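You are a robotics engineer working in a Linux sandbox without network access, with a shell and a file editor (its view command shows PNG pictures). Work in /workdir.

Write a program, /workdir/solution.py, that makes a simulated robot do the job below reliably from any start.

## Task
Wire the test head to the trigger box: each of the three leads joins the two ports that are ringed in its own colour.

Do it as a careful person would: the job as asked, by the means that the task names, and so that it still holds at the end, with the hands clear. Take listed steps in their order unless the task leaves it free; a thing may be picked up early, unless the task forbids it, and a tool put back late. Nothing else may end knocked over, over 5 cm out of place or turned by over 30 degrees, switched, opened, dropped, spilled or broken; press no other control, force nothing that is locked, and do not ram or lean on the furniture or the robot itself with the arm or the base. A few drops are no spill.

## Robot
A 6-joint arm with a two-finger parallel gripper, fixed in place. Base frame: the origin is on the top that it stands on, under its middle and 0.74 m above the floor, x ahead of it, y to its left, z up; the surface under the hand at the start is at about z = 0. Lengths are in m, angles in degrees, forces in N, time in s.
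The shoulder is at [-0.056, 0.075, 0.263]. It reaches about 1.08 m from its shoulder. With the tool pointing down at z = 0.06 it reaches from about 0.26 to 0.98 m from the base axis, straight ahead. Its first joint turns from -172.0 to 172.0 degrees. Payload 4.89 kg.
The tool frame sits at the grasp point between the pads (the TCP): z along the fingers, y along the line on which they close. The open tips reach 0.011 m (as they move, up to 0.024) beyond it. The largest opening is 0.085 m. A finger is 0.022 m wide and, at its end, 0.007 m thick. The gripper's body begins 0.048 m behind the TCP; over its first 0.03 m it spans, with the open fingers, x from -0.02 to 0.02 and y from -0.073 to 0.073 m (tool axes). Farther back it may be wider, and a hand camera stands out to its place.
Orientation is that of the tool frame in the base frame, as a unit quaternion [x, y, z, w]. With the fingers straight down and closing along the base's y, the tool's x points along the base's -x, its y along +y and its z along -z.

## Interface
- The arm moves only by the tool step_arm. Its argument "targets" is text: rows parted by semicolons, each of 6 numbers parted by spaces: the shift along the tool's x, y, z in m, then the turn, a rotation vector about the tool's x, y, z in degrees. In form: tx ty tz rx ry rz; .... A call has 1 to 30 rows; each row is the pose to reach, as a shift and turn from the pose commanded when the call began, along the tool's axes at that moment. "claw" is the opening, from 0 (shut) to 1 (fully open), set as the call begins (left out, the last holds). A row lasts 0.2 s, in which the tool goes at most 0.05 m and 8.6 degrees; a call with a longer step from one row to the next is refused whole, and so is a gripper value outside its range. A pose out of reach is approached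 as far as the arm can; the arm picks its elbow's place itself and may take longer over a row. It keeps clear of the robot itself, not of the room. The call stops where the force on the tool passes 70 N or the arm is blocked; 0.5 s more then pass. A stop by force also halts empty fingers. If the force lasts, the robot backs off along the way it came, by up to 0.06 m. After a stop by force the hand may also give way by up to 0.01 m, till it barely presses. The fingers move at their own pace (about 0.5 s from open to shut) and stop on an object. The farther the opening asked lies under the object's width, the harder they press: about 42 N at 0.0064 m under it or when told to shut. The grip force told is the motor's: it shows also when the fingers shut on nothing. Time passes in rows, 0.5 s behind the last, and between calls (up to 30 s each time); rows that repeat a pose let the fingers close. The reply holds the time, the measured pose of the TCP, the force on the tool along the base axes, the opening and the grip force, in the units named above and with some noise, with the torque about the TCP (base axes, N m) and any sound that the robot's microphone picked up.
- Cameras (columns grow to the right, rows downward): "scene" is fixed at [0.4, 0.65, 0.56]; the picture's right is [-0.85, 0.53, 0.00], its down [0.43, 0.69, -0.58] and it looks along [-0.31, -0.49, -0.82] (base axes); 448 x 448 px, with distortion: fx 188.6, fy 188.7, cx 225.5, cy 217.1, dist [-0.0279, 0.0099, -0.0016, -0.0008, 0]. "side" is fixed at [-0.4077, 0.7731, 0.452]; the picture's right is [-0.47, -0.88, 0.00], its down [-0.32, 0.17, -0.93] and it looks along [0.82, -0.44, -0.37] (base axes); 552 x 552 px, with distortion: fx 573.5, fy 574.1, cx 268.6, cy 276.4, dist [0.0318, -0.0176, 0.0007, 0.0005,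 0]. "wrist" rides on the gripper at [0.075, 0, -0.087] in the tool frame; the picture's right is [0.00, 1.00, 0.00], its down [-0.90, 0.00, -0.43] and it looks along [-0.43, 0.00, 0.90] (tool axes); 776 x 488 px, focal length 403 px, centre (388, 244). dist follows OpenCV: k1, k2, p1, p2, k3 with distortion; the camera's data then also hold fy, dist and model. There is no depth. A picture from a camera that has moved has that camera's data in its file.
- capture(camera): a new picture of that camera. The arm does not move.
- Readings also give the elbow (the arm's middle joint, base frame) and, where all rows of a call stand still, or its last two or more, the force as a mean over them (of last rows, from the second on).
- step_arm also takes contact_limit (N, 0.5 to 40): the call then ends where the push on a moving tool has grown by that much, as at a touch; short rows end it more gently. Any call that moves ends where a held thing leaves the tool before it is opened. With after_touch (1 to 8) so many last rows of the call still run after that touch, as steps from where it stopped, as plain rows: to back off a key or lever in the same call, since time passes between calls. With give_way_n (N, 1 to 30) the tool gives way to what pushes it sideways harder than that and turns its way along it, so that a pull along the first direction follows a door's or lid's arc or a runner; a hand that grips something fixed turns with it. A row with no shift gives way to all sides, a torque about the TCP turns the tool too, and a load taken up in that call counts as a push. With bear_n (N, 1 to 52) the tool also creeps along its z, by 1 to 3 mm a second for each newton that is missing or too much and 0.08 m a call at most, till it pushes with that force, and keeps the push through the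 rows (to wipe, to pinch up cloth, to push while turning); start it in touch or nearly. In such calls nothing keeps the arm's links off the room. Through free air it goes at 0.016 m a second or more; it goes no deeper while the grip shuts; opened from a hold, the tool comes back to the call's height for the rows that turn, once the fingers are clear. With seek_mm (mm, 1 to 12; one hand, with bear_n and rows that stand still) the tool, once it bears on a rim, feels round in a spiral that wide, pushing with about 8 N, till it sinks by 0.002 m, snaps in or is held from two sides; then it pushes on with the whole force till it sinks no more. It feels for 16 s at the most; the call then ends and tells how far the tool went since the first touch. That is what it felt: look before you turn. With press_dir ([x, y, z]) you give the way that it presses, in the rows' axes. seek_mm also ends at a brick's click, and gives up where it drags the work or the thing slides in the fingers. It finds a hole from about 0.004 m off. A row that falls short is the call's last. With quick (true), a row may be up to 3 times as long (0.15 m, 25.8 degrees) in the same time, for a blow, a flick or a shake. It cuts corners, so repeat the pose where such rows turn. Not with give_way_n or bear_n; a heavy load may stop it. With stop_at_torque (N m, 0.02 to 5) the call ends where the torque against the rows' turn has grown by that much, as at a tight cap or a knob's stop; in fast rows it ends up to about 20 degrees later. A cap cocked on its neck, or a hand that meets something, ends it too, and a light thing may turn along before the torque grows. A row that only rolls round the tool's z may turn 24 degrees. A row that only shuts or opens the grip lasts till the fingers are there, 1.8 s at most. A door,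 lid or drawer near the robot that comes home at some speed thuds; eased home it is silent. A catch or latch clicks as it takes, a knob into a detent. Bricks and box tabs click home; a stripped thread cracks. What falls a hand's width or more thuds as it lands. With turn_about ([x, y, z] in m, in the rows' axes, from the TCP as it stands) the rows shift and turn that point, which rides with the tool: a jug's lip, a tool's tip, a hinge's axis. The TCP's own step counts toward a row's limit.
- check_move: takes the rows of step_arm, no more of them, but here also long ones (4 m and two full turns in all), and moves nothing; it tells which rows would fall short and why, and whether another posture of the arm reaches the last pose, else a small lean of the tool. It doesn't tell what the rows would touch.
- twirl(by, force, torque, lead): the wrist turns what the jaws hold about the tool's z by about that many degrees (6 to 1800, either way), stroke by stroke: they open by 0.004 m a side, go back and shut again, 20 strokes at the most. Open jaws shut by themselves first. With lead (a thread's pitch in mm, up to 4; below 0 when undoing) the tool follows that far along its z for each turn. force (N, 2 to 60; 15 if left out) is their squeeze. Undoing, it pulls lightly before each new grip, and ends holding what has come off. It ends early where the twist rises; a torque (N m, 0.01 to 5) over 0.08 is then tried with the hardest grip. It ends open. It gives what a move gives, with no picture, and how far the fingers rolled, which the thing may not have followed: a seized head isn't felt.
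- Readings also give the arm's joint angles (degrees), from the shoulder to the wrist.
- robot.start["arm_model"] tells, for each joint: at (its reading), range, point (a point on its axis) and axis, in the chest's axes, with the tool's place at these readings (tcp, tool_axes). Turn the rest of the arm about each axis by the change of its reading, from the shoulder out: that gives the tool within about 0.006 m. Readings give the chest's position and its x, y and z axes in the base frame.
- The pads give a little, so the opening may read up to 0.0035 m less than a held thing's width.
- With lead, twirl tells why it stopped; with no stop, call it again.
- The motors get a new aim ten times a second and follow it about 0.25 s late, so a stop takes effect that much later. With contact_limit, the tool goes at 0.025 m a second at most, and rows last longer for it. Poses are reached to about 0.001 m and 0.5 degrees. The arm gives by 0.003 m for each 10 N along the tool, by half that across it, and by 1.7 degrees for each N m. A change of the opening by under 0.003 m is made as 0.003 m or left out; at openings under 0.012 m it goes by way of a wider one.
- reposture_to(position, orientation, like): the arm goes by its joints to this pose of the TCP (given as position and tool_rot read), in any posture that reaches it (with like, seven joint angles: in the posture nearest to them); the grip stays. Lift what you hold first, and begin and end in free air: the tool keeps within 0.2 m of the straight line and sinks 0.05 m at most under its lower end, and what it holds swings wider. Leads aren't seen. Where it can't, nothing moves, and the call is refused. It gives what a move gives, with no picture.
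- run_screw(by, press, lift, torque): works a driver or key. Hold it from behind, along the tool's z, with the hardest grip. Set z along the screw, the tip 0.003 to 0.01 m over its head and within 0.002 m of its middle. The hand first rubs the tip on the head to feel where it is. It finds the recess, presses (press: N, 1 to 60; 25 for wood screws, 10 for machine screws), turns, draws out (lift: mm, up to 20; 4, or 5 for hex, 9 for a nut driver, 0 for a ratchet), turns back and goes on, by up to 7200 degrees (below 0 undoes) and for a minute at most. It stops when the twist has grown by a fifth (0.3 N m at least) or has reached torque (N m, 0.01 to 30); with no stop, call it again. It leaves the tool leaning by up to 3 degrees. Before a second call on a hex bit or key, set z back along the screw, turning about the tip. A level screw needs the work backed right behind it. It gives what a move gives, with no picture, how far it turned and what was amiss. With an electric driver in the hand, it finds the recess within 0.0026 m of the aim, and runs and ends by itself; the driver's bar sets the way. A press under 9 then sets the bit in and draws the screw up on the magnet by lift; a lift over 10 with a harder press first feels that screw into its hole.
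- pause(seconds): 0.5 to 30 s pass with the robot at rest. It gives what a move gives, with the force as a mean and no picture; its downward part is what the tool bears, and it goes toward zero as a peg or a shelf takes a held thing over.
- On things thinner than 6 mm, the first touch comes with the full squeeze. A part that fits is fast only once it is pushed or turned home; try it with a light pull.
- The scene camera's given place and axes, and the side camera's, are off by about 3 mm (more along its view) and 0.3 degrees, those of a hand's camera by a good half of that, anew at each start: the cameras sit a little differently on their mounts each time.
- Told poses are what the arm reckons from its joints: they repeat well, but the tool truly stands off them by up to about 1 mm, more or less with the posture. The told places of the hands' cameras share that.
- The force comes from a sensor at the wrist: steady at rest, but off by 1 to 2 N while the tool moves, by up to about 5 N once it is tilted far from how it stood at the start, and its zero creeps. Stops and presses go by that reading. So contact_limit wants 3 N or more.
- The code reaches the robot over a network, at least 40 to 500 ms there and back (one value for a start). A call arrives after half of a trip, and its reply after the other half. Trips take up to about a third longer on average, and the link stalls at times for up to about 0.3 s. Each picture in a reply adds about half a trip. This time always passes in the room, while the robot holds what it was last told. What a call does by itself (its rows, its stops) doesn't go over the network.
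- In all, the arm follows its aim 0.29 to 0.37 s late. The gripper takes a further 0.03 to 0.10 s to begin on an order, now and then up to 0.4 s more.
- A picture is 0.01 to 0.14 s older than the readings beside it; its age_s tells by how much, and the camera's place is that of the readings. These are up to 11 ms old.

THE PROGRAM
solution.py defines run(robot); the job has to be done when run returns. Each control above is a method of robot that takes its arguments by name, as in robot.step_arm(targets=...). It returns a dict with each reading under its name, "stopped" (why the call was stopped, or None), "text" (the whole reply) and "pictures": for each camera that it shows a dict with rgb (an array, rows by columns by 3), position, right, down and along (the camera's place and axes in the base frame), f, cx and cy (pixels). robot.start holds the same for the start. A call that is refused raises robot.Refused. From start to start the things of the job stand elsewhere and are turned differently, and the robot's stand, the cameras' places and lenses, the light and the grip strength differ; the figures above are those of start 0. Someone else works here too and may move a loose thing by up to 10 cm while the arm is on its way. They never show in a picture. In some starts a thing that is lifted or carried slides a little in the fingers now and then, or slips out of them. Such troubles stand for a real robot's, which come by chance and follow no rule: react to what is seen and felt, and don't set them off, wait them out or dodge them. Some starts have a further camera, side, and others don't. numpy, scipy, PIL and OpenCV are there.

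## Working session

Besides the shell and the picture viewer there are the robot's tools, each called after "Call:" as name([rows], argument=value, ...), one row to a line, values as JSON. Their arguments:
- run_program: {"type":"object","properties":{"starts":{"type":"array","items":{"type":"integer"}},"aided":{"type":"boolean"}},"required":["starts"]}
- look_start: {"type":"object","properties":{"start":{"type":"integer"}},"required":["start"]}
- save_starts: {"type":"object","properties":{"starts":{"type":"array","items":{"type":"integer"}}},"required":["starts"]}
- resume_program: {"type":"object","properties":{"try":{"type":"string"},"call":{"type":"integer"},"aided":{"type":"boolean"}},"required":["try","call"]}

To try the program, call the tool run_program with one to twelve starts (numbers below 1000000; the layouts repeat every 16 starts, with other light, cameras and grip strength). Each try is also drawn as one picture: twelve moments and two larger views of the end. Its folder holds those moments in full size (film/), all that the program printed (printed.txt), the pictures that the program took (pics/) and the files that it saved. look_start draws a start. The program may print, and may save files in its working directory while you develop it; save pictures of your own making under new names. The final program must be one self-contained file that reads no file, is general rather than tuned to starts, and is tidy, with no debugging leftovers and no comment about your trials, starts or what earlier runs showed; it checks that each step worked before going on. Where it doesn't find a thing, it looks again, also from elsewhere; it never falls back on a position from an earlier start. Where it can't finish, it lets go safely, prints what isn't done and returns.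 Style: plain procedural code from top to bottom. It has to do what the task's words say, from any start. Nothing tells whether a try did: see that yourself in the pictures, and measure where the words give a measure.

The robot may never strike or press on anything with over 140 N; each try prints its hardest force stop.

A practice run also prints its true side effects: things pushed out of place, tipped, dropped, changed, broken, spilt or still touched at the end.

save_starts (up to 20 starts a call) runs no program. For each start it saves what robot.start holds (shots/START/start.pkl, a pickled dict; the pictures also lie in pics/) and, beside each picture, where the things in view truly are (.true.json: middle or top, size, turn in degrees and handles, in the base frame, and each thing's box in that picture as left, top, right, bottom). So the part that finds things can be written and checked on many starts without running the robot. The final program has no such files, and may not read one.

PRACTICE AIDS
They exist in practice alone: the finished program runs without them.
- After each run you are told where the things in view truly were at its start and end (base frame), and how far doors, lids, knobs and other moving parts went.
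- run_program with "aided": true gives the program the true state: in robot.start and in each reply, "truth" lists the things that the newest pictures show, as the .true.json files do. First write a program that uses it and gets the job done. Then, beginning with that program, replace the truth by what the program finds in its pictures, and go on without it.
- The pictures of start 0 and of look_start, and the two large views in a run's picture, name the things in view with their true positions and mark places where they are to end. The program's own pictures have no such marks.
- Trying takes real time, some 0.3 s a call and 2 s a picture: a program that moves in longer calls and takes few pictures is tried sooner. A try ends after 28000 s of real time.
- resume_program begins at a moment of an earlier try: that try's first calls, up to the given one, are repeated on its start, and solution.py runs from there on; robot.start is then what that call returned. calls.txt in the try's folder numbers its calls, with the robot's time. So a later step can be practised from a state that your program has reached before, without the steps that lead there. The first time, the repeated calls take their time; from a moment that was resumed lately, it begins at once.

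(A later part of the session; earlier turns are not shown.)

Call:
run_program(starts=[57,34,35,39,42,43,46,56,76,63], aided=true)

```text
start 57: the program ran to its end; ended at 283 s after 231 calls; force stops 0; side effects: none; picture: runs/021_start57/film.png
truly, at the start (base frame, m): red lead middle [0.096, 0.436, 0.003]; red plug middle [0.247, 0.636, 0.008], turned -92.0 degrees; red plug middle [0.234, 0.226, 0.008], turned -92.0 degrees; green lead middle [0.185, 0.407, 0.004]; green plug middle [0.299, 0.57, 0.008], turned -87.0 degrees; green plug middle [0.309, 0.253, 0.008], turned -88.0 degrees; yellow lead middle [0.255, 0.512, 0.003]; yellow plug middle [0.341, 0.626, 0.008], turned -88.0 degrees; yellow plug middle [0.35, 0.404, 0.008], turned -88.0 degrees
truly, at the end (base frame, m): red lead middle [0.243, 0.506, 0.017]; red plug middle [0.383, 0.615, 0.05], turned -90.0 degrees; red plug middle [0.382, 0.316, 0.05], turned -92.0 degrees; green lead middle [0.258, 0.55, 0.022]; green plug middle [0.384, 0.695, 0.05], turned -89.0 degrees; green plug middle [0.384, 0.425, 0.05], turned -90.0 degrees; yellow lead middle [0.288, 0.454, 0.027]; yellow plug middle [0.384, 0.535, 0.05], turned -90.0 degrees; yellow plug middle [0.384, 0.37, 0.05], turned -90.0 degrees; grating plate middle [0.303, 0.155, 0.009], turned -90.0 degrees; lens plate middle [0.228, 0.155, 0.009], turned -90.0 degrees; projector leaflet middle [0.467, 0.015, 0.133], turned -90.0 degrees; cracked filter middle [0.153, 0.155, 0.009], turned -90.0 degrees; rod thumb nut middle [0.303, 0.045, 0.008], turned 90.0 degrees; rod thumb nut middle [0.303, -0.015, 0.008], turned 90.0 degrees
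m position: [0.3669, 0.6947, 0.0681] | wrist_force: [-0.3, 0.0, 0.5] | opening: 0.0159 | stopped in row 15: touch
#156 t=192 r=598     step_arm position: [0.3712, 0.6955, 0.068] | wrist_force: [-0.3, -0.6, 0.7] | opening: 0.0159 | went: [0.0026, 0.0002, -0.0002] | stopped in row 2: sank
#156 t=192 r=598 enter_port True off [-5.2  0.1 -1. ] rot [-0.8  1.5 -0.4] F [-0.3, -0.6, 0.7]
#172 t=213 r=643 press_home False off [-1.8  0.2 -5.1] rot [-0.1 -5.1  0.1] F [-1.6, -1.0, -0.9] -2.2/0 -1.0/16 -0.2/20 0.3/24 1.1/29 0.9/0 2.3/-0 2.6/19 2.8/24 3.0/30 2.7/-1 -0.3/1 -0.2/20 -0.2/25 0.1/33 0.0/2
#173 t=213 r=649 gap_at green0 6.6
#178 t=217 r=663 gap_at green0 4.5
#178 t=217 r=663 gap_at red0 -0.0
#178 t=217 r=663 gap_at yellow0 0.2
#193 t=235 r=703 press_home True off [ 0.3  1.3 -0.8] rot [-0.2  4.2  0.2] F [-2.0, -0.9, -0.9] -6.4/-0 -5.9/18 -5.6/23 -5.4/29 -5.9/2 -4.6/1 -3.6/15 0.2/11s 0.0/2
#194 t=236 r=705 push_from_behind None
#198 t=239 r=714 gap_at green0 0.3
#198 t=239 r=714 gap_at red0 -0.1
#198 t=239 r=714 gap_at yellow0 0.2
#201 t=242 r=722 survey g[306.6 274.4]312,0.93
#201 t=242 r=722 choose <green [306.6 274.4   7.5] 312 | err [-0.   0.  -0.5] yaw -0.8 tilt 90> [green1]
#204 t=245 r=731 find_again <green [306.6 274.8   7.5] 313 | err [-0.3  0.3 -0.5] yaw -0.1 tilt 90>
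#205 t=245 r=731 way_in None
#210 t=250 r=743 find_again <green [306.7 274.7   7.5] 313 | err [-0.2  0.2 -0.5] yaw -0.5 tilt 90>
#212 t=253 r=748 take grip(lean 0 offset [-4.9 -0.  19.9] depth 0.0015)
#216 t=261 r=780 carry True
#217 t=261 r=784 in hand [ 1.   0.1 -0.5] pitch -2.1 match 0.97 pic 39 open (0.0159, 33.3) expected  | err [-0.7  0.3 -0.6] yaw 0.1 tilt 90
#217 t=261 r=784 check_grip True
#218 t=265 r=799     step_arm position: [0.3676, 0.4253, 0.0698] | wrist_force: [0.4, -0.1, 0.5] | opening: 0.0159 | stopped in row 14: touch
#219 t=270 r=816     step_arm position: [0.3745, 0.4256, 0.0708] | wrist_force: [0.2, -0.1, 0.5] | opening: 0.0159 | went: [0.0044, 0.0002, 0.0007] | stopped in row 2: sank
#219 t=270 r=816 enter_port True off [-5.4  0.3  1.5] rot [-0.5  1.8 -0.2] F [0.2, -0.1, 0.5]
#222 t=274 r=829 press_home True off [-1.1  0.4  0.5] rot [-0.1 -0.8 -0.2] F [-0.2, 0.1, -0.2] -4.5/2 0.0/9s 0.0/0
#223 t=275 r=831 survey 
#227 t=279 r=840 gap_at green0 0.3
#227 t=279 r=840 gap_at red0 0.0
#227 t=279 r=840 gap_at yellow0 0.3
#230 t=281 r=846 gap_at green1 0.9
#230 t=281 r=847 gap_at yellow1 -0.2
#230 t=281 r=847 gap_at red1 1.5
#230 t=281 r=847 survey 
#231 t=283 r=849 end

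start 34: the program ran to its end; ended at 258 s after 185 calls; force stops 0; side effects: none; picture: runs/021_start34/film.png
truly, at the start (base frame, m): red lead middle [0.16, 0.481, 0.003]; red plug middle [0.293, 0.693, 0.008], turned -87.0 degrees; red plug middle [0.314, 0.284, 0.008], turned -87.0 degrees; green lead middle [0.228, 0.475, 0.003]; green plug middle [0.347, 0.633, 0.008], turned -90.0 degrees; green plug middle [0.348, 0.317, 0.008], turned -90.0 degrees; yellow lead middle [0.283, 0.588, 0.005]; yellow plug middle [0.402, 0.672, 0.008], turned -103.0 degrees; yellow plug middle [0.351, 0.456, 0.008], turned -103.0 degrees
truly, at the end (base frame, m): red lead middle [0.295, 0.547, 0.017]; red plug middle [0.432, 0.666, 0.049], turned -91.0 degrees; red plug middle [0.432, 0.365, 0.05], turned -90.0 degrees; green lead middle [0.306, 0.601, 0.022]; green plug middle [0.434, 0.745, 0.05], turned -90.0 degrees; green plug middle [0.434, 0.475, 0.05], turned -89.0 degrees; yellow lead middle [0.332, 0.505, 0.03]; yellow plug middle [0.434, 0.585, 0.049], turned -90.0 degrees; yellow plug middle [0.434, 0.42, 0.05], turned -90.0 degrees; grating plate middle [0.353, 0.205, 0.009], turned -90.0 degrees; lens plate middle [0.278, 0.205, 0.009], turned -90.0 degrees; projector leaflet middle [0.517, 0.065, 0.133], turned -90.0 degrees; cracked filter middle [0.203, 0.205, 0.009], turned -90.0 degrees; rod thumb nut middle [0.353, 0.095, 0.008], turned 90.0 degrees; rod thumb nut middle [0.353, 0.035, 0.008], turned 90.0 degrees
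aw 0.9 tilt 90> [green0]
#132 t=178 r=560 find_again <green [343.1 634.2   7.5] 334 | err [-0.4 -0.2 -0.5] yaw 0.6 tilt 90>
#133 t=178 r=560 way_in None
#138 t=184 r=569 find_again <green [343.2 634.1   7.5] 334 | err [-0.2 -0.2 -0.5] yaw 0.5 tilt 90>
#140 t=187 r=575 take grip(lean 0 offset [-4.5  0.  19.2] depth 0.0015)
#144 t=195 r=602 carry True
#145 t=195 r=608 in hand [ 1. -1. -1.] pitch -0.8 match 0.98 pic 31 open (0.016, 32.7) expected  | err [-0.7  0.4 -0. ] yaw 0.8 tilt 90
#145 t=195 r=608 check_grip True
#146 t=199 r=620     step_arm position: [0.4187, 0.7452, 0.0692] | wrist_force: [0.1, 0.3, 0.5] | opening: 0.016 | stopped in row 15: touch
#147 t=205 r=635     step_arm position: [0.4249, 0.746, 0.0695] | wrist_force: [0.1, -0.8, 0.8] | opening: 0.016 | went: [0.0045, 0.0007, 0.0001] | stopped in row 2: sank
#147 t=205 r=635 enter_port True off [-4.   1.5 -0. ] rot [ 0.3  1.1 -0.5] F [0.1, -0.8, 0.8]
#151 t=210 r=644 press_home True off [ 0.6  1.1 -0.7] rot [-0.2 -0.9 -0. ] F [0.1, -0.5, -0.4] -4.8/1 -3.9/16 0.1/10s 0.0/-0
#156 t=216 r=663 survey y[356. 407.]1,0.97
#156 t=216 r=663 choose <yellow [356.  407.    7.5] 1 | err [-1.6 -1.  -0.5] yaw -0.9 tilt 90> [yellow1]
#159 t=219 r=672 find_again <yellow [357.1 406.9   7.5] 2 | err [-0.4 -1.  -0.5] yaw 0.3 tilt 90>
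#160 t=219 r=672 way_in None
#165 t=224 r=684 find_again <yellow [357.2 407.4   7.5] 2 | err [-0.3 -0.6 -0.5] yaw 0.1 tilt 90>
#167 t=228 r=690 take grip(lean 0 offset [-5.6 -0.  18.5] depth 0.0015)
#170 t=232 r=705 carry True
#171 t=232 r=709 in hand [ 1.3 -1.1 -0.8] pitch -0.5 match 0.98 pic 35 open (0.016, 32.6) expected  | err [-0.8  1.1 -0.8] yaw -0.2 tilt 90
#171 t=232 r=709 check_grip True
#172 t=236 r=722     step_arm position: [0.4177, 0.4204, 0.0684] | wrist_force: [0.6, 0.9, 0.2] | opening: 0.016 | stopped in row 15: touch
#173 t=244 r=738     step_arm position: [0.4237, 0.4212, 0.0688] | wrist_force: [0.4, -1.0, 1.2] | opening: 0.016 | went: [0.0051, 0.0006, 0.0005] | stopped in row 2: sank
#173 t=244 r=738 enter_port True off [-5.1  1.6  0.2] rot [-0.2  1.1 -0.4] F [0.4, -1.0, 1.2]
#176 t=248 r=745 press_home True off [-0.9  1.6 -0.6] rot [-0.1 -0.9  0.1] F [-0.3, -0.7, 0.7] -4.5/-0 0.0/9s 0.0/0
#177 t=249 r=747 survey 
#181 t=253 r=758 gap_at green0 -0.4
#181 t=253 r=759 gap_at red0 0.5
#181 t=253 r=759 gap_at yellow0 -0.2
#184 t=256 r=764 gap_at green1 0.4
#184 t=256 r=764 gap_at yellow1 0.1
#184 t=256 r=764 gap_at red1 0.5
#184 t=256 r=764 survey 
#185 t=258 r=767 end

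start 35: the program ran to its end; ended at 311 s after 187 calls; force stops 0; side effects: none; picture: runs/021_start35/film.png
truly, at the start (base frame, m): red lead middle [0.142, 0.585, 0.003]; red plug middle [0.321, 0.76, 0.008], turned -100.0 degrees; red plug middle [0.247, 0.357, 0.008], turned -100.0 degrees; green lead middle [0.218, 0.532, 0.003]; green plug middle [0.321, 0.701, 0.008], turned -84.0 degrees; green plug middle [0.352, 0.387, 0.008], turned -84.0 degrees; yellow lead middle [0.245, 0.462, 0.004]; yellow plug middle [0.328, 0.555, 0.008], turned -87.0 degrees; yellow plug middle [0.34, 0.334, 0.008], turned -87.0 degrees
truly, at the end (base frame, m): red lead middle [0.224, 0.524, 0.016]; red plug middle [0.383, 0.665, 0.05], turned -90.0 degrees; red plug middle [0.382, 0.365, 0.049], turned -90.0 degrees; green lead middle [0.262, 0.613, 0.019]; green plug middle [0.384, 0.745, 0.049], turned -90.0 degrees; green plug middle [0.384, 0.475, 0.049], turned -89.0 degrees; yellow lead middle [0.289, 0.53, 0.032]; yellow plug middle [0.384, 0.585, 0.05], turned -90.0 degrees; yellow plug middle [0.384, 0.42, 0.05], turned -90.0 degrees; grating plate middle [0.303, 0.205, 0.009], turned -90.0 degrees; lens plate middle [0.228, 0.205, 0.009], turned -90.0 degrees; projector leaflet middle [0.467, 0.065, 0.133], turned -90.0 degrees; cracked filter middle [0.153, 0.205, 0.009], turned -90.0 degrees; rod thumb nut middle [0.303, 0.095, 0.008], turned 90.0 degrees; rod thumb nut middle [0.303, 0.035, 0.008], turned 90.0 degrees
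s 0.0/-3
#132 t=213 r=705 survey y[324.3 348.7]348,0.96 r[246.5 357.1]350,0.97
#132 t=213 r=705 choose <yellow [324.3 348.7   7.5] 348 | err [-2.3  0.3 -0.5] yaw -1.6 tilt 90> [yellow1]
#135 t=217 r=714 find_again <yellow [325.2 349.1   7.5] 350 | err [-1.5  0.8 -0.5] yaw -0.1 tilt 90>
#136 t=217 r=715 way_in None
#141 t=224 r=730 find_again <yellow [325.  349.2   7.5] 350 | err [-1.7  0.8 -0.5] yaw -0.3 tilt 90>
#143 t=228 r=735 take grip(lean 0 offset [-4.7 -0.  18.1] depth 0.0015)
#146 t=234 r=746 carry True
#147 t=234 r=755 in hand [ 1.3 -0.  -1.1] pitch -2.1 match 0.97 pic 31 open (0.016, 28.8) expected  | err [-1.3  0.8 -0. ] yaw 0.1 tilt 90
#147 t=234 r=755 check_grip True
#148 t=238 r=770     step_arm position: [0.371, 0.4202, 0.0681] | wrist_force: [2.7, -0.1, 0.0] | opening: 0.016 | stopped in row 16: touch
#148 t=238 r=770 enter_port True off [-7.9 -0.1  0.5] rot [-0.  -0.5  0. ] F [2.7, -0.1, 0.0]
#153 t=246 r=788 press_home True off [-1.6 -0.   0.2] rot [ 0.1 -0.9  0. ] F [5.4, 0.0, -1.6] -7.2/-2 -4.5/9 -3.6/14 -0.1/9s 0.0/-5
#158 t=254 r=802 survey r[246.5 357.2]349,0.98
#158 t=254 r=802 choose <red [246.5 357.2   7.5] 349 | err [-1.5  0.1 -0.5] yaw -0.6 tilt 90> [red1]
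#161 t=257 r=811 find_again <red [247.  357.8   7.5] 350 | err [-1.2  0.8 -0.5] yaw 0.2 tilt 90>
#162 t=257 r=812 way_in None
#167 t=264 r=824 find_again <red [246.9 357.5   7.5] 350 | err [-1.2  0.5 -0.5] yaw 0.3 tilt 90>
#169 t=269 r=829 take grip(lean 0 offset [-7.1  0.  18.7] depth 0.0015)
#172 t=274 r=842 carry True
#173 t=274 r=850 in hand [ 0.9  0.2 -0.6] pitch -1.2 match 0.96 pic 35 open (0.016, 28.4) expected  | err [-0.7  0.8 -0.6] yaw 0.2 tilt 91
#173 t=274 r=850 check_grip True
#174 t=279 r=859     step_arm position: [0.3666, 0.3656, 0.0681] | wrist_force: [0.0, 0.1, -0.1] | opening: 0.016 | stopped in row 16: touch
#175 t=293 r=900     step_arm position: [0.3732, 0.3655, 0.0706] | wrist_force: [-1.2, -1.4, 0.4] | opening: 0.016 | went: [0.0044, 0.0, 0.002] | stopped in row 2: sank
#175 t=293 r=900 enter_port True off [-5.1 -0.2  1.7] rot [-0.7  4.4  0.5] F [-1.2, -1.4, 0.4]
#178 t=298 r=915 press_home True off [-0.9 -0.3 -0.6] rot [-0.  -0.8  0.2] F [-1.5, -0.2, -0.1] -4.4/3 0.1/10s 0.0/2
#179 t=299 r=917 survey 
#183 t=304 r=928 gap_at green0 0.3
#183 t=304 r=928 gap_at red0 -0.1
#183 t=304 r=928 gap_at yellow0 0.6
#186 t=308 r=940 gap_at green1 0.9
#186 t=308 r=940 gap_at yellow1 0.3
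#186 t=308 r=940 gap_at red1 0.9
#186 t=308 r=940 survey 
#187 t=311 r=945 end

start 39: the program ran to its end; ended at 287 s after 202 calls; force stops 0; side effects: none; picture: runs/021_start39/film.png
truly, at the start (base frame, m): red lead middle [0.221, 0.452, 0.003]; red plug middle [0.368, 0.658, 0.008], turned -91.0 degrees; red plug middle [0.363, 0.248, 0.008], turned -93.0 degrees; green lead middle [0.217, 0.437, 0.007]; green plug middle [0.294, 0.612, 0.008], turned -81.0 degrees; green plug middle [0.373, 0.304, 0.008], turned -80.0 degrees; yellow lead middle [0.23, 0.467, 0.005]; yellow plug middle [0.355, 0.539, 0.008], turned -111.0 degrees; yellow plug middle [0.275, 0.33, 0.008], turned -112.0 degrees; projector leaflet middle [0.517, -0.035, 0.133], turned -90.0 degrees; rod thumb nut middle [0.353, -0.005, 0.008], turned 90.0 degrees; grating plate middle [0.353, 0.105, 0.009], turned -90.0 degrees; rod thumb nut middle [0.353, -0.065, 0.008], turned 90.0 degrees
truly, at the end (base frame, m): red lead middle [0.274, 0.422, 0.016]; red plug middle [0.432, 0.565, 0.05], turned -90.0 degrees; red plug middle [0.432, 0.265, 0.049], turned -90.0 degrees; green lead middle [0.324, 0.498, 0.023]; green plug middle [0.434, 0.644, 0.05], turned -87.0 degrees; green plug middle [0.434, 0.375, 0.05], turned -89.0 degrees; yellow lead middle [0.337, 0.409, 0.025]; yellow plug middle [0.434, 0.485, 0.05], turned -90.0 degrees; yellow plug middle [0.434, 0.321, 0.05], turned -92.0 degrees; grating plate middle [0.353, 0.105, 0.009], turned -90.0 degrees; lens plate middle [0.278, 0.105, 0.009], turned -90.0 degrees; projector leaflet middle [0.517, -0.035, 0.133], turned -90.0 degrees; cracked filter middle [0.203, 0.105, 0.009], turned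 -90.0 degrees; rod thumb nut middle [0.353, -0.005, 0.008], turned 90.0 degrees; rod thumb nut middle [0.353, -0.065, 0.008], turned 90.0 degrees
2/0 0.1/9s 0.0/1
#144 t=204 r=634 survey r[368.9 657.7]1,0.94 y[358.4 541.4]6,0.93
#144 t=204 r=634 choose <yellow [358.4 541.4   7.5] 6 | err [-1.2 -0.4 -0.5] yaw 0.9 tilt 90> [yellow0]
#147 t=207 r=643 find_again <yellow [358.3 541.7   7.5] 5 | err [-1.2 -0.2 -0.5] yaw 0.2 tilt 90>
#148 t=207 r=644 way_in None
#153 t=213 r=653 find_again <yellow [358.1 541.8   7.5] 5 | err [-1.4  0.  -0.5] yaw 0.3 tilt 90>
#155 t=216 r=657 take grip(lean 0 offset [-4.3  0.  18.4] depth 0.0015)
#158 t=221 r=668 carry True
#159 t=221 r=674 in hand [ 2.6  0.1 -2.9] pitch 1.2 match 0.86 pic 35 open (0.0159, 27.1) expected  | err [-1.   0.8  0.4] yaw 0.1 tilt 90
#159 t=221 r=674 check_grip True
#160 t=225 r=684     step_arm position: [0.4182, 0.4854, 0.0682] | wrist_force: [-0.5, 0.7, -0.3] | opening: 0.0159 | stopped in row 15: touch
#161 t=232 r=706     step_arm position: [0.4242, 0.4855, 0.0689] | wrist_force: [-1.5, 0.5, -0.3] | opening: 0.0159 | went: [0.0051, 0.0, 0.0004] | stopped in row 2: sank
#161 t=232 r=706 enter_port True off [-4.1  0.7 -1. ] rot [ 0.9  1.3 -0.1] F [-1.5, 0.5, -0.3]
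#164 t=237 r=717 press_home True off [-0.2  0.6 -1.8] rot [-0.  -0.9 -0.1] F [-0.5, 0.5, -0.3] -4.1/1 0.1/9s 0.0/0
#169 t=243 r=731 survey r[369.4 657.9]1,0.90
#169 t=243 r=731 choose <red [369.4 657.9   7.5] 1 | err [ 0.4 -0.1 -0.5] yaw 1.3 tilt 90> [red0]
#172 t=246 r=738 find_again <red [368.7 658.    7.5] -0 | err [-0.3  0.  -0.5] yaw -0.3 tilt 90>
#173 t=246 r=739 way_in [0. 4. 0.]
#180 t=255 r=763 find_again <red [368.8 658.    7.5] -0 | err [-0.2 -0.  -0.5] yaw -0.3 tilt 90>
#182 t=258 r=772 take grip(lean 0 offset [-5.  -0.  23.2] depth 0.006)
#186 t=266 r=792 carry True
#187 t=266 r=798 in hand [ 1.5 -0.1 -1.4] pitch -1.3 match 0.97 pic 39 open (0.0159, 27.1) expected  | err [-0.1  0.1 -0. ] yaw 0.1 tilt 90
#187 t=266 r=798 check_grip True
#188 t=270 r=811     step_arm position: [0.4223, 0.5657, 0.0731] | wrist_force: [1.5, 1.2, -0.9] | opening: 0.0159 | stopped in row 17: touch
#188 t=270 r=811 enter_port True off [-6.4  0.3  0.1] rot [-0.  -0.1  0. ] F [1.5, 1.2, -0.9]
#193 t=277 r=828 press_home True off [-0.8  0.1 -0.3] rot [-0.2 -0.7  0. ] F [2.7, 0.0, -0.2] -6.1/-3 -4.6/11 -3.6/15 0.3/11s 0.0/-3
#194 t=278 r=830 survey 
#198 t=281 r=840 gap_at green0 0.7
#198 t=281 r=840 gap_at red0 0.1
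#198 t=281 r=840 gap_at yellow0 0.5
#201 t=284 r=848 gap_at green1 1.1
#201 t=284 r=848 gap_at yellow1 0.2
#201 t=284 r=848 gap_at red1 1.2
#201 t=284 r=848 survey 
#202 t=287 r=851 end

start 42: the program ran to its end; ended at 451 s after 336 calls; force stops 0; side effects: none; picture: runs/021_start42/film.png
truly, at the start (base frame, m): red lead middle [0.196, 0.594, 0.003]; red plug middle [0.369, 0.776, 0.008], turned -99.0 degrees; red plug middle [0.308, 0.37, 0.008], turned -99.0 degrees; green lead middle [0.265, 0.55, 0.003]; green plug middle [0.373, 0.713, 0.008], turned -88.0 degrees; green plug middle [0.394, 0.398, 0.008], turned -87.0 degrees; yellow lead middle [0.235, 0.561, 0.007]; yellow plug middle [0.339, 0.663, 0.008], turned -95.0 degrees; yellow plug middle [0.313, 0.442, 0.008], turned -95.0 degrees; grating plate middle [0.353, 0.205, 0.009], turned -90.0 degrees; lens plate middle [0.278, 0.205, 0.009], turned -90.0 degrees; cracked filter middle [0.203, 0.205, 0.009], turned -90.0 degrees; projector leaflet middle [0.517, 0.065, 0.133], turned -90.0 degrees; rod thumb nut middle [0.353, 0.095, 0.008], turned 90.0 degrees; rod thumb nut middle [0.353, 0.035, 0.008], turned 90.0 degrees
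truly, at the end (base frame, m): red lead middle [0.275, 0.522, 0.016]; red plug middle [0.432, 0.665, 0.049], turned -90.0 degrees; red plug middle [0.432, 0.365, 0.049], turned -90.0 degrees; green lead middle [0.334, 0.574, 0.017]; green plug middle [0.434, 0.744, 0.05], turned -88.0 degrees; green plug middle [0.433, 0.476, 0.05], turned -91.0 degrees; yellow lead middle [0.326, 0.506, 0.019]; yellow plug middle [0.433, 0.586, 0.05], turned -91.0 degrees; yellow plug middle [0.404, 0.459, 0.009], turned -55.0 degrees
#236 t=336 r=1019 find_again <yellow [400.6 466.2   7.5] 28 | err [-1.1 -0.1 -1.5] yaw -0.5 tilt 82>
#237 t=336 r=1020 way_in [-9.4 13.1  0. ]
#244 t=345 r=1044 find_again None
#244 t=345 r=1044 take None
#245 t=347 r=1050 tow None
#249 t=352 r=1063 survey y[410.7 457.9]28,0.94
#249 t=352 r=1063 choose <yellow [410.7 457.9   7.5] 28 | err [-1.6 -1.3 -1.5] yaw 2.3 tilt 84> [yellow1]
#252 t=355 r=1071 find_again <yellow [410.7 458.8   7.5] 26 | err [-1.2 -0.5 -1.5] yaw -0.0 tilt 84>
#253 t=355 r=1071 way_in [0. 0. 0.]
#259 t=363 r=1096 find_again <yellow [390.3 483.    7.5] 43 | err [-7.1  0.1 -0.5] yaw 1.1 tilt 86>
#259 t=363 r=1096 take None
#264 t=369 r=1119 survey y[387.2 478.3]43,0.96
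#264 t=369 r=1119 choose <yellow [387.2 478.3   7.5] 43 | err [-1.2 -0.8 -1.5] yaw 3.3 tilt 81> [yellow1]
#267 t=372 r=1128 find_again <yellow [386.6 479.    7.5] 40 | err [-1.2  0.2 -1.5] yaw -0.2 tilt 81>
#268 t=372 r=1129 way_in [-7.7  9.2  0. ]
#275 t=381 r=1156 find_again None
#275 t=381 r=1156 take None
#280 t=387 r=1171 survey y[409.6 449.7]27,0.94
#280 t=387 r=1171 choose <yellow [409.6 449.7   7.5] 27 | err [-0.4 -1.  -1.5] yaw 3.2 tilt 83> [yellow1]
#283 t=390 r=1177 find_again <yellow [408.6 450.2   7.5] 24 | err [-1.1 -0.2 -1.5] yaw 0.0 tilt 83>
#284 t=390 r=1177 way_in [  8.1 -18.3   0. ]
#291 t=400 r=1203 find_again None
#291 t=400 r=1203 take None
#292 t=401 r=1210 tow None
#296 t=406 r=1223 survey y[391.2 470.6]40,0.97
#296 t=406 r=1223 choose <yellow [391.2 470.6   7.5] 40 | err [-1.  -0.7 -1.5] yaw 3.5 tilt 82> [yellow1]
#299 t=409 r=1232 find_again <yellow [390.8 471.1   7.5] 36 | err [-1.  -0.  -1.5] yaw 0.1 tilt 82>
#300 t=409 r=1232 way_in [-10.6  14.5   0. ]
#307 t=418 r=1255 find_again None
#307 t=418 r=1255 take None
#312 t=424 r=1274 survey y[416.8 436.9]28,0.97
#312 t=424 r=1274 choose <yellow [416.8 436.9   7.5] 28 | err [-0.1 -0.9 -1.5] yaw 3.2 tilt 83> [yellow1]
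#315 t=427 r=1283 find_again <yellow [416.  437.4   7.5] 24 | err [-0.6 -0.1 -1.5] yaw -0.7 tilt 83>
#316 t=427 r=1284 way_in [ 0.4 -0.9  0. ]
#322 t=435 r=1309 find_again None
#322 t=435 r=1309 take None
#327 t=441 r=1327 survey y[402. 457.]37,0.97
#330 t=445 r=1339 gap_at green0 -0.3
#330 t=445 r=1339 gap_at red0 0.4
#330 t=445 r=1340 gap_at yellow0 0.9
#333 t=448 r=1348 gap_at green1 1.8
#333 t=448 r=1348 gap_at yellow1 None
#333 t=448 r=1348 gap_at red1 1.2
#336 t=451 r=1359 survey y[401.9 457.2]38,0.96
Not done: the yellow lead is not home in the right unit.
#336 t=451 r=1359 end

start 43: the program ran to its end; ended at 245 s after 191 calls; force stops 0; side effects: none; picture: runs/021_start43/film.png
truly, at the start (base frame, m): red lead middle [0.142, 0.624, 0.003]; red plug middle [0.293, 0.824, 0.008], turned -92.0 degrees; red plug middle [0.279, 0.414, 0.008], turned -92.0 degrees; green lead middle [0.179, 0.63, 0.003]; green plug middle [0.326, 0.763, 0.008], turned -101.0 degrees; green plug middle [0.267, 0.453, 0.008], turned -101.0 degrees; yellow lead middle [0.221, 0.635, 0.003]; yellow plug middle [0.336, 0.721, 0.008], turned -104.0 degrees; yellow plug middle [0.283, 0.505, 0.008], turned -104.0 degrees; grating plate middle [0.303, 0.255, 0.009], turned -90.0 degrees; lens plate middle [0.228, 0.255, 0.009], turned -90.0 degrees; cracked filter middle [0.153, 0.255, 0.009], turned -90.0 degrees; projector leaflet middle [0.467, 0.115, 0.133], turned -90.0 degrees; rod thumb nut middle [0.303, 0.145, 0.008], turned 90.0 degrees
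truly, at the end (base frame, m): red lead middle [0.223, 0.572, 0.017]; red plug middle [0.382, 0.715, 0.05], turned -90.0 degrees; red plug middle [0.381, 0.415, 0.05], turned -90.0 degrees; green lead middle [0.261, 0.658, 0.021]; green plug middle [0.384, 0.795, 0.05], turned -90.0 degrees; green plug middle [0.384, 0.525, 0.05], turned -90.0 degrees; yellow lead middle [0.287, 0.553, 0.03]; yellow plug middle [0.383, 0.635, 0.05], turned -90.0 degrees; yellow plug middle [0.384, 0.47, 0.05], turned -90.0 degrees; grating plate middle [0.303, 0.255, 0.009], turned -90.0 degrees; lens plate middle [0.228, 0.255, 0.009], turned -90.0 degrees; projector leaflet middle [0.467, 0.115, 0.133], turned -90.0 degrees; cracked filter middle [0.153, 0.255, 0.009], turned -90.0 degrees; rod thumb nut middle [0.303, 0.145, 0.008], turned 90.0 degrees; rod thumb nut middle [0.303, 0.085, 0.008], turned 90.0 degrees
 -0.2  0.1] F [3.0, -0.1, -1.8]
#128 t=165 r=569 press_home True off [ 0.5 -0.2 -0.1] rot [-0.1 -0.8  0.1] F [2.4, 2.6, -3.9] -7.9/-2 -5.3/11 -4.0/14 0.1/11s 0.0/-2
#133 t=171 r=584 survey r[294.4 825. ]-0,0.89 y[335.7 715.4]17,0.97
#133 t=171 r=584 choose <yellow [335.7 715.4   7.5] 17 | err [-0.6  0.7 -0.5] yaw 0.9 tilt 90> [yellow0]
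#136 t=174 r=593 find_again <yellow [335.7 715.5   7.5] 17 | err [-0.6  0.9 -0.5] yaw 0.7 tilt 90>
#137 t=174 r=593 way_in None
#142 t=180 r=606 find_again <yellow [336.3 715.2   7.5] 16 | err [-0.1  0.4 -0.5] yaw 0.5 tilt 90>
#144 t=183 r=611 take grip(lean 0 offset [-6.  0. 19.] depth 0.0015)
#147 t=188 r=625 carry True
#148 t=188 r=628 in hand [ 2.1  0.5 -2. ] pitch 1.1 match 0.98 pic 31 open (0.016, 43.5) expected  | err [-0.2  0.5 -0.2] yaw -0.2 tilt 90
#148 t=188 r=628 check_grip True
#149 t=192 r=642     step_arm position: [0.3706, 0.6352, 0.0692] | wrist_force: [3.3, 1.2, -3.2] | opening: 0.016 | stopped in row 17: touch
#149 t=192 r=642 enter_port True off [-6.7 -0.5 -1.1] rot [-0.1  0.3 -0.2] F [3.3, 1.2, -3.2]
#154 t=198 r=658 press_home True off [-0.2 -0.  -1.6] rot [ 0.2 -1.1  0.3] F [2.5, 2.8, -3.7] -6.9/-3 -4.3/9 -3.5/13 0.1/9s 0.0/-3
#159 t=204 r=672 survey r[293.9 824.9]-0,0.94
#159 t=204 r=672 choose <red [293.9 824.9   7.5] -0 | err [-0.1  0.9 -0.5] yaw 0.6 tilt 90> [red0]
#162 t=207 r=681 find_again <red [293.8 824.1   7.5] -1 | err [-0.2  0.2 -0.5] yaw -0.2 tilt 90>
#163 t=207 r=682 way_in [ 0. -0.  0.]
#169 t=214 r=697 find_again <red [294.2 824.3   7.5] -1 | err [ 0.2  0.3 -0.5] yaw -0.3 tilt 90>
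#171 t=217 r=707 take grip(lean 0 offset [-6.6  0.  24. ] depth 0.006)
#175 t=225 r=727 carry True
#176 t=225 r=733 in hand [ 1.4  0.4 -0.7] pitch -1.0 match 0.98 pic 35 open (0.016, 43.6) expected  | err [ 0.3  0.4 -0.4] yaw 0.3 tilt 90
#176 t=225 r=733 check_grip True
#177 t=229 r=747     step_arm position: [0.3716, 0.7156, 0.0742] | wrist_force: [2.2, -0.1, -2.3] | opening: 0.016 | stopped in row 18: touch
#177 t=229 r=747 enter_port True off [-5.9 -0.1 -0.3] rot [-0.3  0.   0.1] F [2.2, -0.1, -2.3]
#182 t=236 r=764 press_home True off [-0.  -0.1 -0.6] rot [ 0.3 -1.1 -0.1] F [3.3, -1.1, -3.6] -6.4/-3 -4.7/11 -3.9/14 0.3/10s 0.0/-3
#183 t=238 r=768 survey 
#187 t=240 r=774 gap_at green0 -0.4
#187 t=240 r=774 gap_at red0 -0.0
#187 t=240 r=774 gap_at yellow0 1.0
#190 t=243 r=784 gap_at green1 0.1
#190 t=243 r=784 gap_at yellow1 0.1
#190 t=243 r=784 gap_at red1 1.7
#190 t=243 r=784 survey 
#191 t=245 r=787 end

start 46: the program ran to its end; ended at 260 s after 194 calls; force stops 0; side effects: none; picture: runs/021_start46/film.png
truly, at the start (base frame, m): red lead middle [0.689, -0.19, 0.004]; red plug middle [0.878, -0.28, 0.008], turned 170.0 degrees; red plug middle [0.498, -0.371, 0.008], turned -173.0 degrees; green lead middle [0.638, -0.169, 0.004]; green plug middle [0.769, -0.301, 0.008], turned 167.0 degrees; green plug middle [0.463, -0.272, 0.008], turned 171.0 degrees; yellow lead middle [0.714, -0.237, 0.003]; yellow plug middle [0.825, -0.329, 0.008], turned 180.0 degrees; yellow plug middle [0.603, -0.326, 0.008], turned -180.0 degrees; cracked filter middle [0.355, -0.203, 0.009], turned 180.0 degrees; lens plate middle [0.355, -0.278, 0.009], turned 180.0 degrees
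truly, at the end (base frame, m): red lead middle [0.676, -0.295, 0.017]; red plug middle [0.815, -0.433, 0.05], turned 179.0 degrees; red plug middle [0.515, -0.432, 0.05], turned -180.0 degrees; green lead middle [0.755, -0.308, 0.022]; green plug middle [0.895, -0.434, 0.05], turned -180.0 degrees; green plug middle [0.625, -0.434, 0.049], turned 180.0 degrees; yellow lead middle [0.654, -0.337, 0.031]; yellow plug middle [0.735, -0.434, 0.05], turned 180.0 degrees; yellow plug middle [0.57, -0.434, 0.05], turned 180.0 degrees; grating plate middle [0.355, -0.353, 0.009], turned 180.0 degrees; lens plate middle [0.355, -0.278, 0.009], turned 180.0 degrees; projector leaflet middle [0.215, -0.517, 0.133], turned 180.0 degrees; cracked filter middle [0.355, -0.203, 0.009], turned 180.0 degrees; rod thumb nut middle [0.245, -0.353, 0.008], turned 0.0 degrees; rod thumb nut middle [0.185, -0.353, 0.008], turned 0.0 degrees
1 t=190 r=737 find_again <green [ 481.6 -254.5    7.5] 210 | err [-0.8 -1.1 -0.5] yaw 0.6 tilt 90>
#142 t=190 r=738 way_in [-0. -0.  0.]
#148 t=197 r=748 find_again <green [ 481.3 -254.4    7.5] 209 | err [-0.6 -1.2 -0.5] yaw 0.2 tilt 90>
#150 t=200 r=755 take grip(lean 0 offset [-5.8  0.  23.8] depth 0.006)
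#154 t=208 r=777 carry True
#155 t=208 r=784 in hand [-0.  -1.6 -0.7] pitch -1.1 match 0.98 pic 31 open (0.016, 42.8) expected  | err [ 0.3  0.4 -0.2] yaw 0.8 tilt 91
#155 t=208 r=784 check_grip True
#156 t=212 r=801     step_arm position: [0.6238, -0.4151, 0.074] | wrist_force: [0.6, 0.7, -0.5] | opening: 0.016 | stopped in row 14: touch
#157 t=215 r=816     step_arm position: [0.6248, -0.4238, 0.0745] | wrist_force: [0.3, 0.9, -0.6] | opening: 0.016 | went: [0.0008, -0.0086, 0.0002] | stopped in row 2: sank
#157 t=215 r=816 enter_port True off [-4.   1.5  0.4] rot [0.7 2.2 0.6] F [0.3, 0.9, -0.6]
#160 t=219 r=827 press_home True off [ 0.4  1.8 -1.3] rot [-0.1 -0.9 -0. ] F [0.7, 0.6, -0.8] -4.5/2 0.1/9s 0.0/1
#165 t=224 r=841 survey y[ 559.7 -321.9]267,0.92
#165 t=224 r=841 choose <yellow [ 559.7 -321.9    7.5] 267 | err [-2.6 -1.4 -0.5] yaw -1.4 tilt 90> [yellow1]
#168 t=227 r=847 find_again <yellow [ 559.6 -322.7    7.5] 268 | err [-1.7 -1.5 -0.5] yaw 0.2 tilt 90>
#169 t=227 r=847 way_in None
#174 t=232 r=856 find_again <yellow [ 559.3 -323.2    7.5] 268 | err [-1.2 -1.7 -0.5] yaw -0.2 tilt 90>
#176 t=235 r=861 take grip(lean 0 offset [-5.   0.  18.8] depth 0.0015)
#179 t=240 r=875 carry True
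#180 t=240 r=882 in hand [ 2.5 -1.4 -2.7] pitch 0.9 match 0.91 pic 35 open (0.016, 42.6) expected  | err [-1.7 -0.2  0.1] yaw 0.7 tilt 90
#180 t=240 r=882 check_grip True
#181 t=243 r=892     step_arm position: [0.5695, -0.4161, 0.069] | wrist_force: [2.4, -0.1, -0.1] | opening: 0.016 | stopped in row 15: touch
#182 t=246 r=902     step_arm position: [0.5699, -0.4232, 0.0693] | wrist_force: [1.0, 0.2, -0.3] | opening: 0.016 | went: [0.0003, -0.0056, 0.0002] | stopped in row 2: sank
#182 t=246 r=902 enter_port True off [-3.9  1.2 -0.9] rot [ 0.3  1.  -0.4] F [1.0, 0.2, -0.3]
#185 t=250 r=911 press_home True off [-0.1  1.2 -1.9] rot [-0.1 -0.9 -0.2] F [0.8, 0.3, -0.7] -3.9/1 0.0/9s 0.0/0
#186 t=251 r=914 survey 
#190 t=255 r=924 gap_at green0 0.1
#190 t=255 r=924 gap_at red0 -0.2
#190 t=255 r=924 gap_at yellow0 0.1
#193 t=258 r=933 gap_at green1 0.8
#193 t=258 r=933 gap_at yellow1 0.5
#193 t=258 r=933 gap_at red1 0.4
#193 t=258 r=933 survey 
#194 t=260 r=936 end

start 56: the program ran to its end; ended at 249 s after 192 calls; force stops 0; side effects: none; picture: runs/021_start56/film.png
truly, at the start (base frame, m): red lead middle [0.458, -0.214, 0.003]; red plug middle [0.691, -0.307, 0.008], turned -167.0 degrees; red plug middle [0.292, -0.402, 0.008], turned -167.0 degrees; green lead middle [0.513, -0.272, 0.003]; green plug middle [0.659, -0.406, 0.008], turned 174.0 degrees; green plug middle [0.344, -0.375, 0.008], turned 174.0 degrees; yellow lead middle [0.514, -0.3, 0.003]; yellow plug middle [0.624, -0.392, 0.008], turned 179.0 degrees; yellow plug middle [0.402, -0.389, 0.008], turned 179.0 degrees
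truly, at the end (base frame, m): red lead middle [0.463, -0.274, 0.016]; red plug middle [0.615, -0.432, 0.049], turned 180.0 degrees; red plug middle [0.315, -0.432, 0.049], turned -180.0 degrees; green lead middle [0.559, -0.31, 0.021]; green plug middle [0.695, -0.434, 0.05], turned 180.0 degrees; green plug middle [0.425, -0.434, 0.05], turned -180.0 degrees; yellow lead middle [0.453, -0.338, 0.028]; yellow plug middle [0.535, -0.435, 0.05], turned 180.0 degrees; yellow plug middle [0.37, -0.434, 0.049], turned -180.0 degrees; grating plate middle [0.155, -0.353, 0.009], turned 180.0 degrees; lens plate middle [0.155, -0.278, 0.009], turned 180.0 degrees; projector leaflet middle [0.015, -0.517, 0.133], turned 180.0 degrees; cracked filter middle [0.155, -0.203, 0.009], turned 180.0 degrees
263,0.97 r[ 690.8 -306.1]284,0.99
#133 t=172 r=627 choose <red [ 690.8 -306.1    7.5] 284 | err [-1.9  0.  -0.5] yaw 1.4 tilt 90> [red0]
#136 t=175 r=638 find_again <red [ 691.  -306.6    7.5] 284 | err [-1.4  0.1 -0.5] yaw 0.7 tilt 90>
#137 t=175 r=638 way_in [ 4.4 -1.   0. ]
#144 t=183 r=653 find_again <red [ 691.2 -306.8    7.5] 284 | err [-1.1  0.2 -0.5] yaw 0.6 tilt 90>
#146 t=186 r=661 take grip(lean 0 offset [-4.6  0.  23.5] depth 0.006)
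#149 t=191 r=680 carry True
#150 t=191 r=683 in hand [-0.2  0.8  1. ] pitch -2.3 match 0.98 pic 31 open (0.0161, 23.0) expected  | err [-0.9 -0.9  0.3] yaw 0.2 tilt 93
#150 t=191 r=683 check_grip True
#151 t=195 r=696     step_arm position: [0.6151, -0.4198, 0.0728] | wrist_force: [-1.8, 0.6, -0.1] | opening: 0.0161 | stopped in row 16: touch
#151 t=195 r=696 enter_port True off [-8.5 -0.4 -1. ] rot [-0.3  0.3  0. ] F [-1.8, 0.6, -0.1]
#156 t=201 r=715 press_home True off [-0.5 -0.5 -1.1] rot [ 0.2 -0.9 -0.2] F [-3.6, 2.4, -2.1] -8.5/1 -4.7/10 -3.3/15 0.2/11s 0.0/2
#161 t=207 r=730 survey g[ 659.7 -403.9]259,0.97
#161 t=207 r=730 choose <green [ 659.7 -403.9    7.5] 259 | err [-1.7  0.2 -0.5] yaw 1.4 tilt 90> [green0]
#164 t=210 r=738 find_again <green [ 660.1 -404.2    7.5] 259 | err [-1.5  0.7 -0.5] yaw 0.6 tilt 90>
#165 t=210 r=739 way_in None
#170 t=216 r=750 find_again <green [ 659.7 -405.3    7.5] 258 | err [-0.4  0.5 -0.5] yaw 0.3 tilt 90>
#173 t=220 r=758 take grip(lean 20 offset [-3.5 -0.  24.8] depth 0.0015)
#176 t=226 r=770 carry True
#177 t=226 r=776 in hand [ 0.7  0.6 -0.7] pitch -0.4 match 0.94 pic 35 open (0.0161, 23.5) expected  | err [-0.1  0.  -0.3] yaw 0.1 tilt 90
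#177 t=226 r=776 check_grip True
#178 t=230 r=793     step_arm position: [0.6962, -0.4091, 0.0737] | wrist_force: [0.2, 2.4, -1.4] | opening: 0.0161 | stopped in row 15: touch
#179 t=234 r=809     step_arm position: [0.695, -0.4171, 0.0741] | wrist_force: [0.0, 2.3, -1.1] | opening: 0.0161 | went: [-0.001, -0.0079, 0.0001] | stopped in row 2: sank
#179 t=234 r=809 enter_port True off [-4.5 -0.4  1. ] rot [ 0.4  1.9 -0.6] F [0.0, 2.3, -1.1]
#183 t=240 r=826 press_home True off [ 1.2 -0.5 -0.1] rot [ 0.1 -1.   0. ] F [-0.2, 1.2, -1.3] -5.6/2 -3.9/14 0.1/10s 0.0/1
#184 t=241 r=828 survey 
#188 t=245 r=839 gap_at green0 -0.0
#188 t=245 r=839 gap_at red0 0.3
#188 t=245 r=839 gap_at yellow0 0.0
#191 t=247 r=847 gap_at green1 0.1
#191 t=247 r=847 gap_at yellow1 -0.4
#191 t=247 r=847 gap_at red1 0.7
#191 t=247 r=847 survey 
#192 t=249 r=849 end

start 76: the program ran to its end; ended at 256 s after 193 calls; force stops 0; side effects: none; picture: runs/021_start76/film.png
truly, at the start (base frame, m): red lead middle [0.693, -0.191, 0.004]; red plug middle [0.907, -0.316, 0.008], turned -175.0 degrees; red plug middle [0.499, -0.353, 0.008], turned -175.0 degrees; green lead middle [0.66, -0.188, 0.003]; green plug middle [0.77, -0.354, 0.008], turned 159.0 degrees; green plug middle [0.471, -0.245, 0.008], turned 160.0 degrees; yellow lead middle [0.582, -0.26, 0.004]; yellow plug middle [0.728, -0.273, 0.008], turned -144.0 degrees; yellow plug middle [0.549, -0.404, 0.008], turned -144.0 degrees; projector leaflet middle [0.215, -0.517, 0.133], turned 180.0 degrees; grating plate middle [0.355, -0.353, 0.009], turned 180.0 degrees; rod thumb nut middle [0.245, -0.353, 0.008], turned 0.0 degrees; rod thumb nut middle [0.185, -0.353, 0.008], turned 0.0 degrees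; lens plate middle [0.355, -0.278, 0.009], turned 180.0 degrees; cracked filter middle [0.355, -0.203, 0.009], turned 180.0 degrees; scrap tray middle [0.055, -0.313, 0.011], turned 180.0 degrees
truly, at the end (base frame, m): red lead middle [0.688, -0.296, 0.017]; red plug middle [0.815, -0.433, 0.05], turned 179.0 degrees; red plug middle [0.515, -0.432, 0.049], turned -180.0 degrees; green lead middle [0.755, -0.308, 0.022]; green plug middle [0.895, -0.434, 0.05], turned -180.0 degrees; green plug middle [0.625, -0.434, 0.049], turned -180.0 degrees; yellow lead middle [0.653, -0.332, 0.03]; yellow plug middle [0.735, -0.434, 0.05], turned 180.0 degrees; yellow plug middle [0.57, -0.434, 0.05], turned -180.0 degrees; grating plate middle [0.355, -0.353, 0.009], turned 180.0 degrees; lens plate middle [0.355, -0.278, 0.009], turned 180.0 degrees; projector leaflet middle [0.215, -0.517, 0.133], turned 180.0 degrees; cracked filter middle [0.355, -0.203, 0.009], turned 180.0 degrees; rod thumb nut middle [0.245, -0.353, 0.008], turned 0.0 degrees; rod thumb nut middle [0.185, -0.353, 0.008], turned 0.0 degrees
t=179 r=644 press_home True off [ 0.4  0.2 -1.2] rot [ 0.1 -1.1 -0. ] F [2.3, -5.8, -4.3] -7.6/-4 -5.2/9 -4.0/13 0.3/10s 0.0/-6
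#137 t=185 r=655 survey y[ 723.6 -275.6]291,0.96 r[ 497.3 -356.4]270,0.96
#137 t=185 r=655 choose <red [ 497.3 -356.4    7.5] 270 | err [-0.6 -0.7 -0.5] yaw -1.2 tilt 90> [red1]
#140 t=188 r=662 find_again <red [ 497.5 -356.4    7.5] 271 | err [-0.6 -0.5 -0.5] yaw -0.5 tilt 90>
#141 t=188 r=662 way_in None
#146 t=193 r=672 find_again <red [ 497.7 -356.6    7.5] 271 | err [-0.4 -0.3 -0.5] yaw -0.1 tilt 90>
#148 t=197 r=678 take grip(lean 0 offset [-4.7 -0.  18.6] depth 0.0015)
#151 t=201 r=692 carry True
#152 t=201 r=696 in hand [ 1.7 -0.4 -1.9] pitch 2.0 match 0.96 pic 31 open (0.0159, 37.7) expected  | err [-0.7  0.3 -0.5] yaw 0.0 tilt 91
#152 t=201 r=696 check_grip True
#153 t=206 r=712     step_arm position: [0.515, -0.4229, 0.0682] | wrist_force: [0.0, -1.9, -0.7] | opening: 0.0159 | stopped in row 17: touch
#153 t=206 r=712 enter_port True off [-5.9  0.2 -0.4] rot [-0.3  0.2 -0.2] F [0.0, -1.9, -0.7]
#157 t=211 r=726 press_home True off [-0.3  0.3 -0.8] rot [ 0.2 -1.3 -0.1] F [-0.3, -4.2, -3.6] -7.5/3 -4.0/13 0.1/9s 0.0/-4
#162 t=218 r=739 survey y[ 724.3 -275.8]290,0.96
#162 t=218 r=739 choose <yellow [ 724.3 -275.8    7.5] 290 | err [-1.8  0.1 -0.5] yaw -0.1 tilt 90> [yellow0]
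#165 t=220 r=749 find_again <yellow [ 724.4 -276.8    7.5] 290 | err [-0.8 -0.2 -0.5] yaw -0.1 tilt 90>
#166 t=220 r=749 way_in [ 0. -0.  0.]
#172 t=227 r=765 find_again <yellow [ 724.1 -276.7    7.5] 290 | err [-1.  -0.4 -0.5] yaw -0.0 tilt 90>
#174 t=230 r=775 take grip(lean 0 offset [-6.2 -0.  23.6] depth 0.006)
#177 t=235 r=797 carry True
#178 t=235 r=800 in hand [ 1.9 -0.4 -1.5] pitch -2.3 match 0.93 pic 35 open (0.0159, 37.1) expected  | err [-1.3  0.2  0.2] yaw 0.1 tilt 90
#178 t=235 r=800 check_grip True
#179 t=240 r=816     step_arm position: [0.7347, -0.4196, 0.0747] | wrist_force: [1.0, -2.3, -0.3] | opening: 0.0159 | stopped in row 17: touch
#179 t=240 r=816 enter_port True off [-7.1  0.1  1. ] rot [0.1 0.1 0.1] F [1.0, -2.3, -0.3]
#184 t=246 r=831 press_home True off [-0.2  0.2  0.5] rot [ 0.2 -1.3 -0.2] F [1.2, -2.8, -2.6] -7.4/-3 -5.1/9 -3.7/14 0.3/10s 0.0/-3
#185 t=248 r=833 survey 
#189 t=251 r=843 gap_at green0 -0.1
#189 t=251 r=843 gap_at red0 0.1
#189 t=251 r=843 gap_at yellow0 -0.0
#192 t=254 r=852 gap_at green1 0.2
#192 t=254 r=852 gap_at yellow1 -0.3
#192 t=254 r=852 gap_at red1 0.7
#192 t=254 r=852 survey 
#193 t=256 r=854 end

start 63: the program ran to its end; ended at 260 s after 190 calls; force stops 0; side effects: none; picture: runs/021_start63/film.png
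truly, at the start (base frame, m): red lead middle [0.204, 0.487, 0.003]; red plug middle [0.318, 0.71, 0.008], turned -82.0 degrees; red plug middle [0.376, 0.304, 0.008], turned -82.0 degrees; green lead middle [0.24, 0.532, 0.003]; green plug middle [0.396, 0.655, 0.008], turned -105.0 degrees; green plug middle [0.317, 0.356, 0.008], turned -100.0 degrees; yellow lead middle [0.291, 0.442, 0.003]; yellow plug middle [0.366, 0.564, 0.008], turned -82.0 degrees; yellow plug middle [0.395, 0.344, 0.008], turned -82.0 degrees; cracked filter middle [0.203, 0.155, 0.009], turned -90.0 degrees
truly, at the end (base frame, m): red lead middle [0.273, 0.47, 0.017]; red plug middle [0.432, 0.615, 0.05], turned -90.0 degrees; red plug middle [0.432, 0.315, 0.05], turned -90.0 degrees; green lead middle [0.311, 0.558, 0.021]; green plug middle [0.433, 0.695, 0.05], turned -90.0 degrees; green plug middle [0.433, 0.425, 0.05], turned -89.0 degrees; yellow lead middle [0.337, 0.453, 0.03]; yellow plug middle [0.434, 0.535, 0.05], turned -90.0 degrees; yellow plug middle [0.434, 0.37, 0.05], turned -90.0 degrees; grating plate middle [0.353, 0.155, 0.009], turned -90.0 degrees; lens plate middle [0.278, 0.155, 0.009], turned -90.0 degrees; projector leaflet middle [0.517, 0.015, 0.133], turned -90.0 degrees; cracked filter middle [0.203, 0.155, 0.009], turned -90.0 degrees; rod thumb nut middle [0.353, 0.045, 0.008], turned 90.0 degrees; rod thumb nut middle [0.353, -0.015, 0.008], turned 90.0 degrees
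0.2/8s 0.0/-2
#132 t=180 r=515 survey r[316.8 706.9]8,0.93 y[364.4 562. ]5,0.96
#132 t=180 r=515 choose <yellow [364.4 562.    7.5] 5 | err [-2.3 -1.8 -0.5] yaw 0.2 tilt 90> [yellow0]
#135 t=183 r=522 find_again <yellow [365.1 562.9   7.5] 5 | err [-1.5 -1.  -0.5] yaw -0.0 tilt 90>
#136 t=183 r=523 way_in None
#141 t=189 r=535 find_again <yellow [365.3 563.3   7.5] 5 | err [-1.2 -0.5 -0.5] yaw -0.1 tilt 90>
#143 t=192 r=539 take grip(lean 0 offset [-4.3  0.  20.1] depth 0.0015)
#146 t=198 r=555 carry True
#147 t=198 r=560 in hand [ 1.8 -0.2 -1.7] pitch 2.4 match 0.95 pic 31 open (0.016, 41.0) expected  | err [-1.7 -0.  -0.7] yaw 0.7 tilt 91
#147 t=198 r=560 check_grip True
#148 t=202 r=573     step_arm position: [0.4169, 0.5338, 0.0716] | wrist_force: [0.3, 2.0, -0.6] | opening: 0.016 | stopped in row 15: touch
#149 t=205 r=583     step_arm position: [0.4241, 0.5348, 0.0709] | wrist_force: [-1.0, -0.2, -1.1] | opening: 0.016 | went: [0.0065, 0.0009, 0.0004] | stopped in row 2: sank
#149 t=205 r=583 enter_port True off [-4.2  0.6  0.1] rot [-0.3  1.4 -0.6] F [-1.0, -0.2, -1.1]
#153 t=210 r=598 press_home True off [ 0.6  0.7 -1.2] rot [ 0.  -0.9 -0.2] F [-0.1, -1.1, -1.4] -5.0/1 -2.5/9 0.2/11s 0.0/0
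#158 t=216 r=610 survey r[316.1 706.7]9,0.92
#158 t=216 r=610 choose <red [316.1 706.7   7.5] 9 | err [-3.3 -3.  -0.5] yaw 0.8 tilt 90> [red0]
#161 t=219 r=619 find_again <red [317.  708.9   7.5] 9 | err [-2.1 -1.  -0.5] yaw 0.6 tilt 90>
#162 t=219 r=620 way_in [-1.3  8.9  0. ]
#169 t=228 r=642 find_again <red [317.6 709.    7.5] 8 | err [-1.5 -0.9 -0.5] yaw 0.3 tilt 90>
#171 t=232 r=652 take grip(lean 0 offset [-4.8  0.  22.2] depth 0.006)
#175 t=240 r=682 carry True
#176 t=240 r=685 in hand [ 1.8 -0.1 -1.9] pitch 0.9 match 0.98 pic 35 open (0.016, 40.7) expected  | err [-1.1 -1.1 -0.4] yaw 0.0 tilt 90
#176 t=240 r=685 check_grip True
#177 t=244 r=699     step_arm position: [0.4213, 0.6145, 0.0723] | wrist_force: [2.6, 0.2, -0.9] | opening: 0.016 | stopped in row 17: touch
#177 t=244 r=699 enter_port True off [-6.2  0.7 -0.2] rot [ 0.  -0.2  0.3] F [2.6, 0.2, -0.9]
#181 t=250 r=711 press_home True off [-1.   0.7 -0.4] rot [ 0.1 -0.7 -0.3] F [0.7, 3.0, -1.4] -6.8/0 -3.8/11 0.1/9s 0.0/-1
#182 t=252 r=713 survey 
#186 t=255 r=722 gap_at green0 1.0
#186 t=255 r=722 gap_at red0 0.9
#186 t=255 r=722 gap_at yellow0 -0.3
#189 t=258 r=734 gap_at green1 1.1
#189 t=258 r=734 gap_at yellow1 -0.2
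#189 t=258 r=734 gap_at red1 0.7
#189 t=258 r=734 survey 
#190 t=260 r=736 end
```

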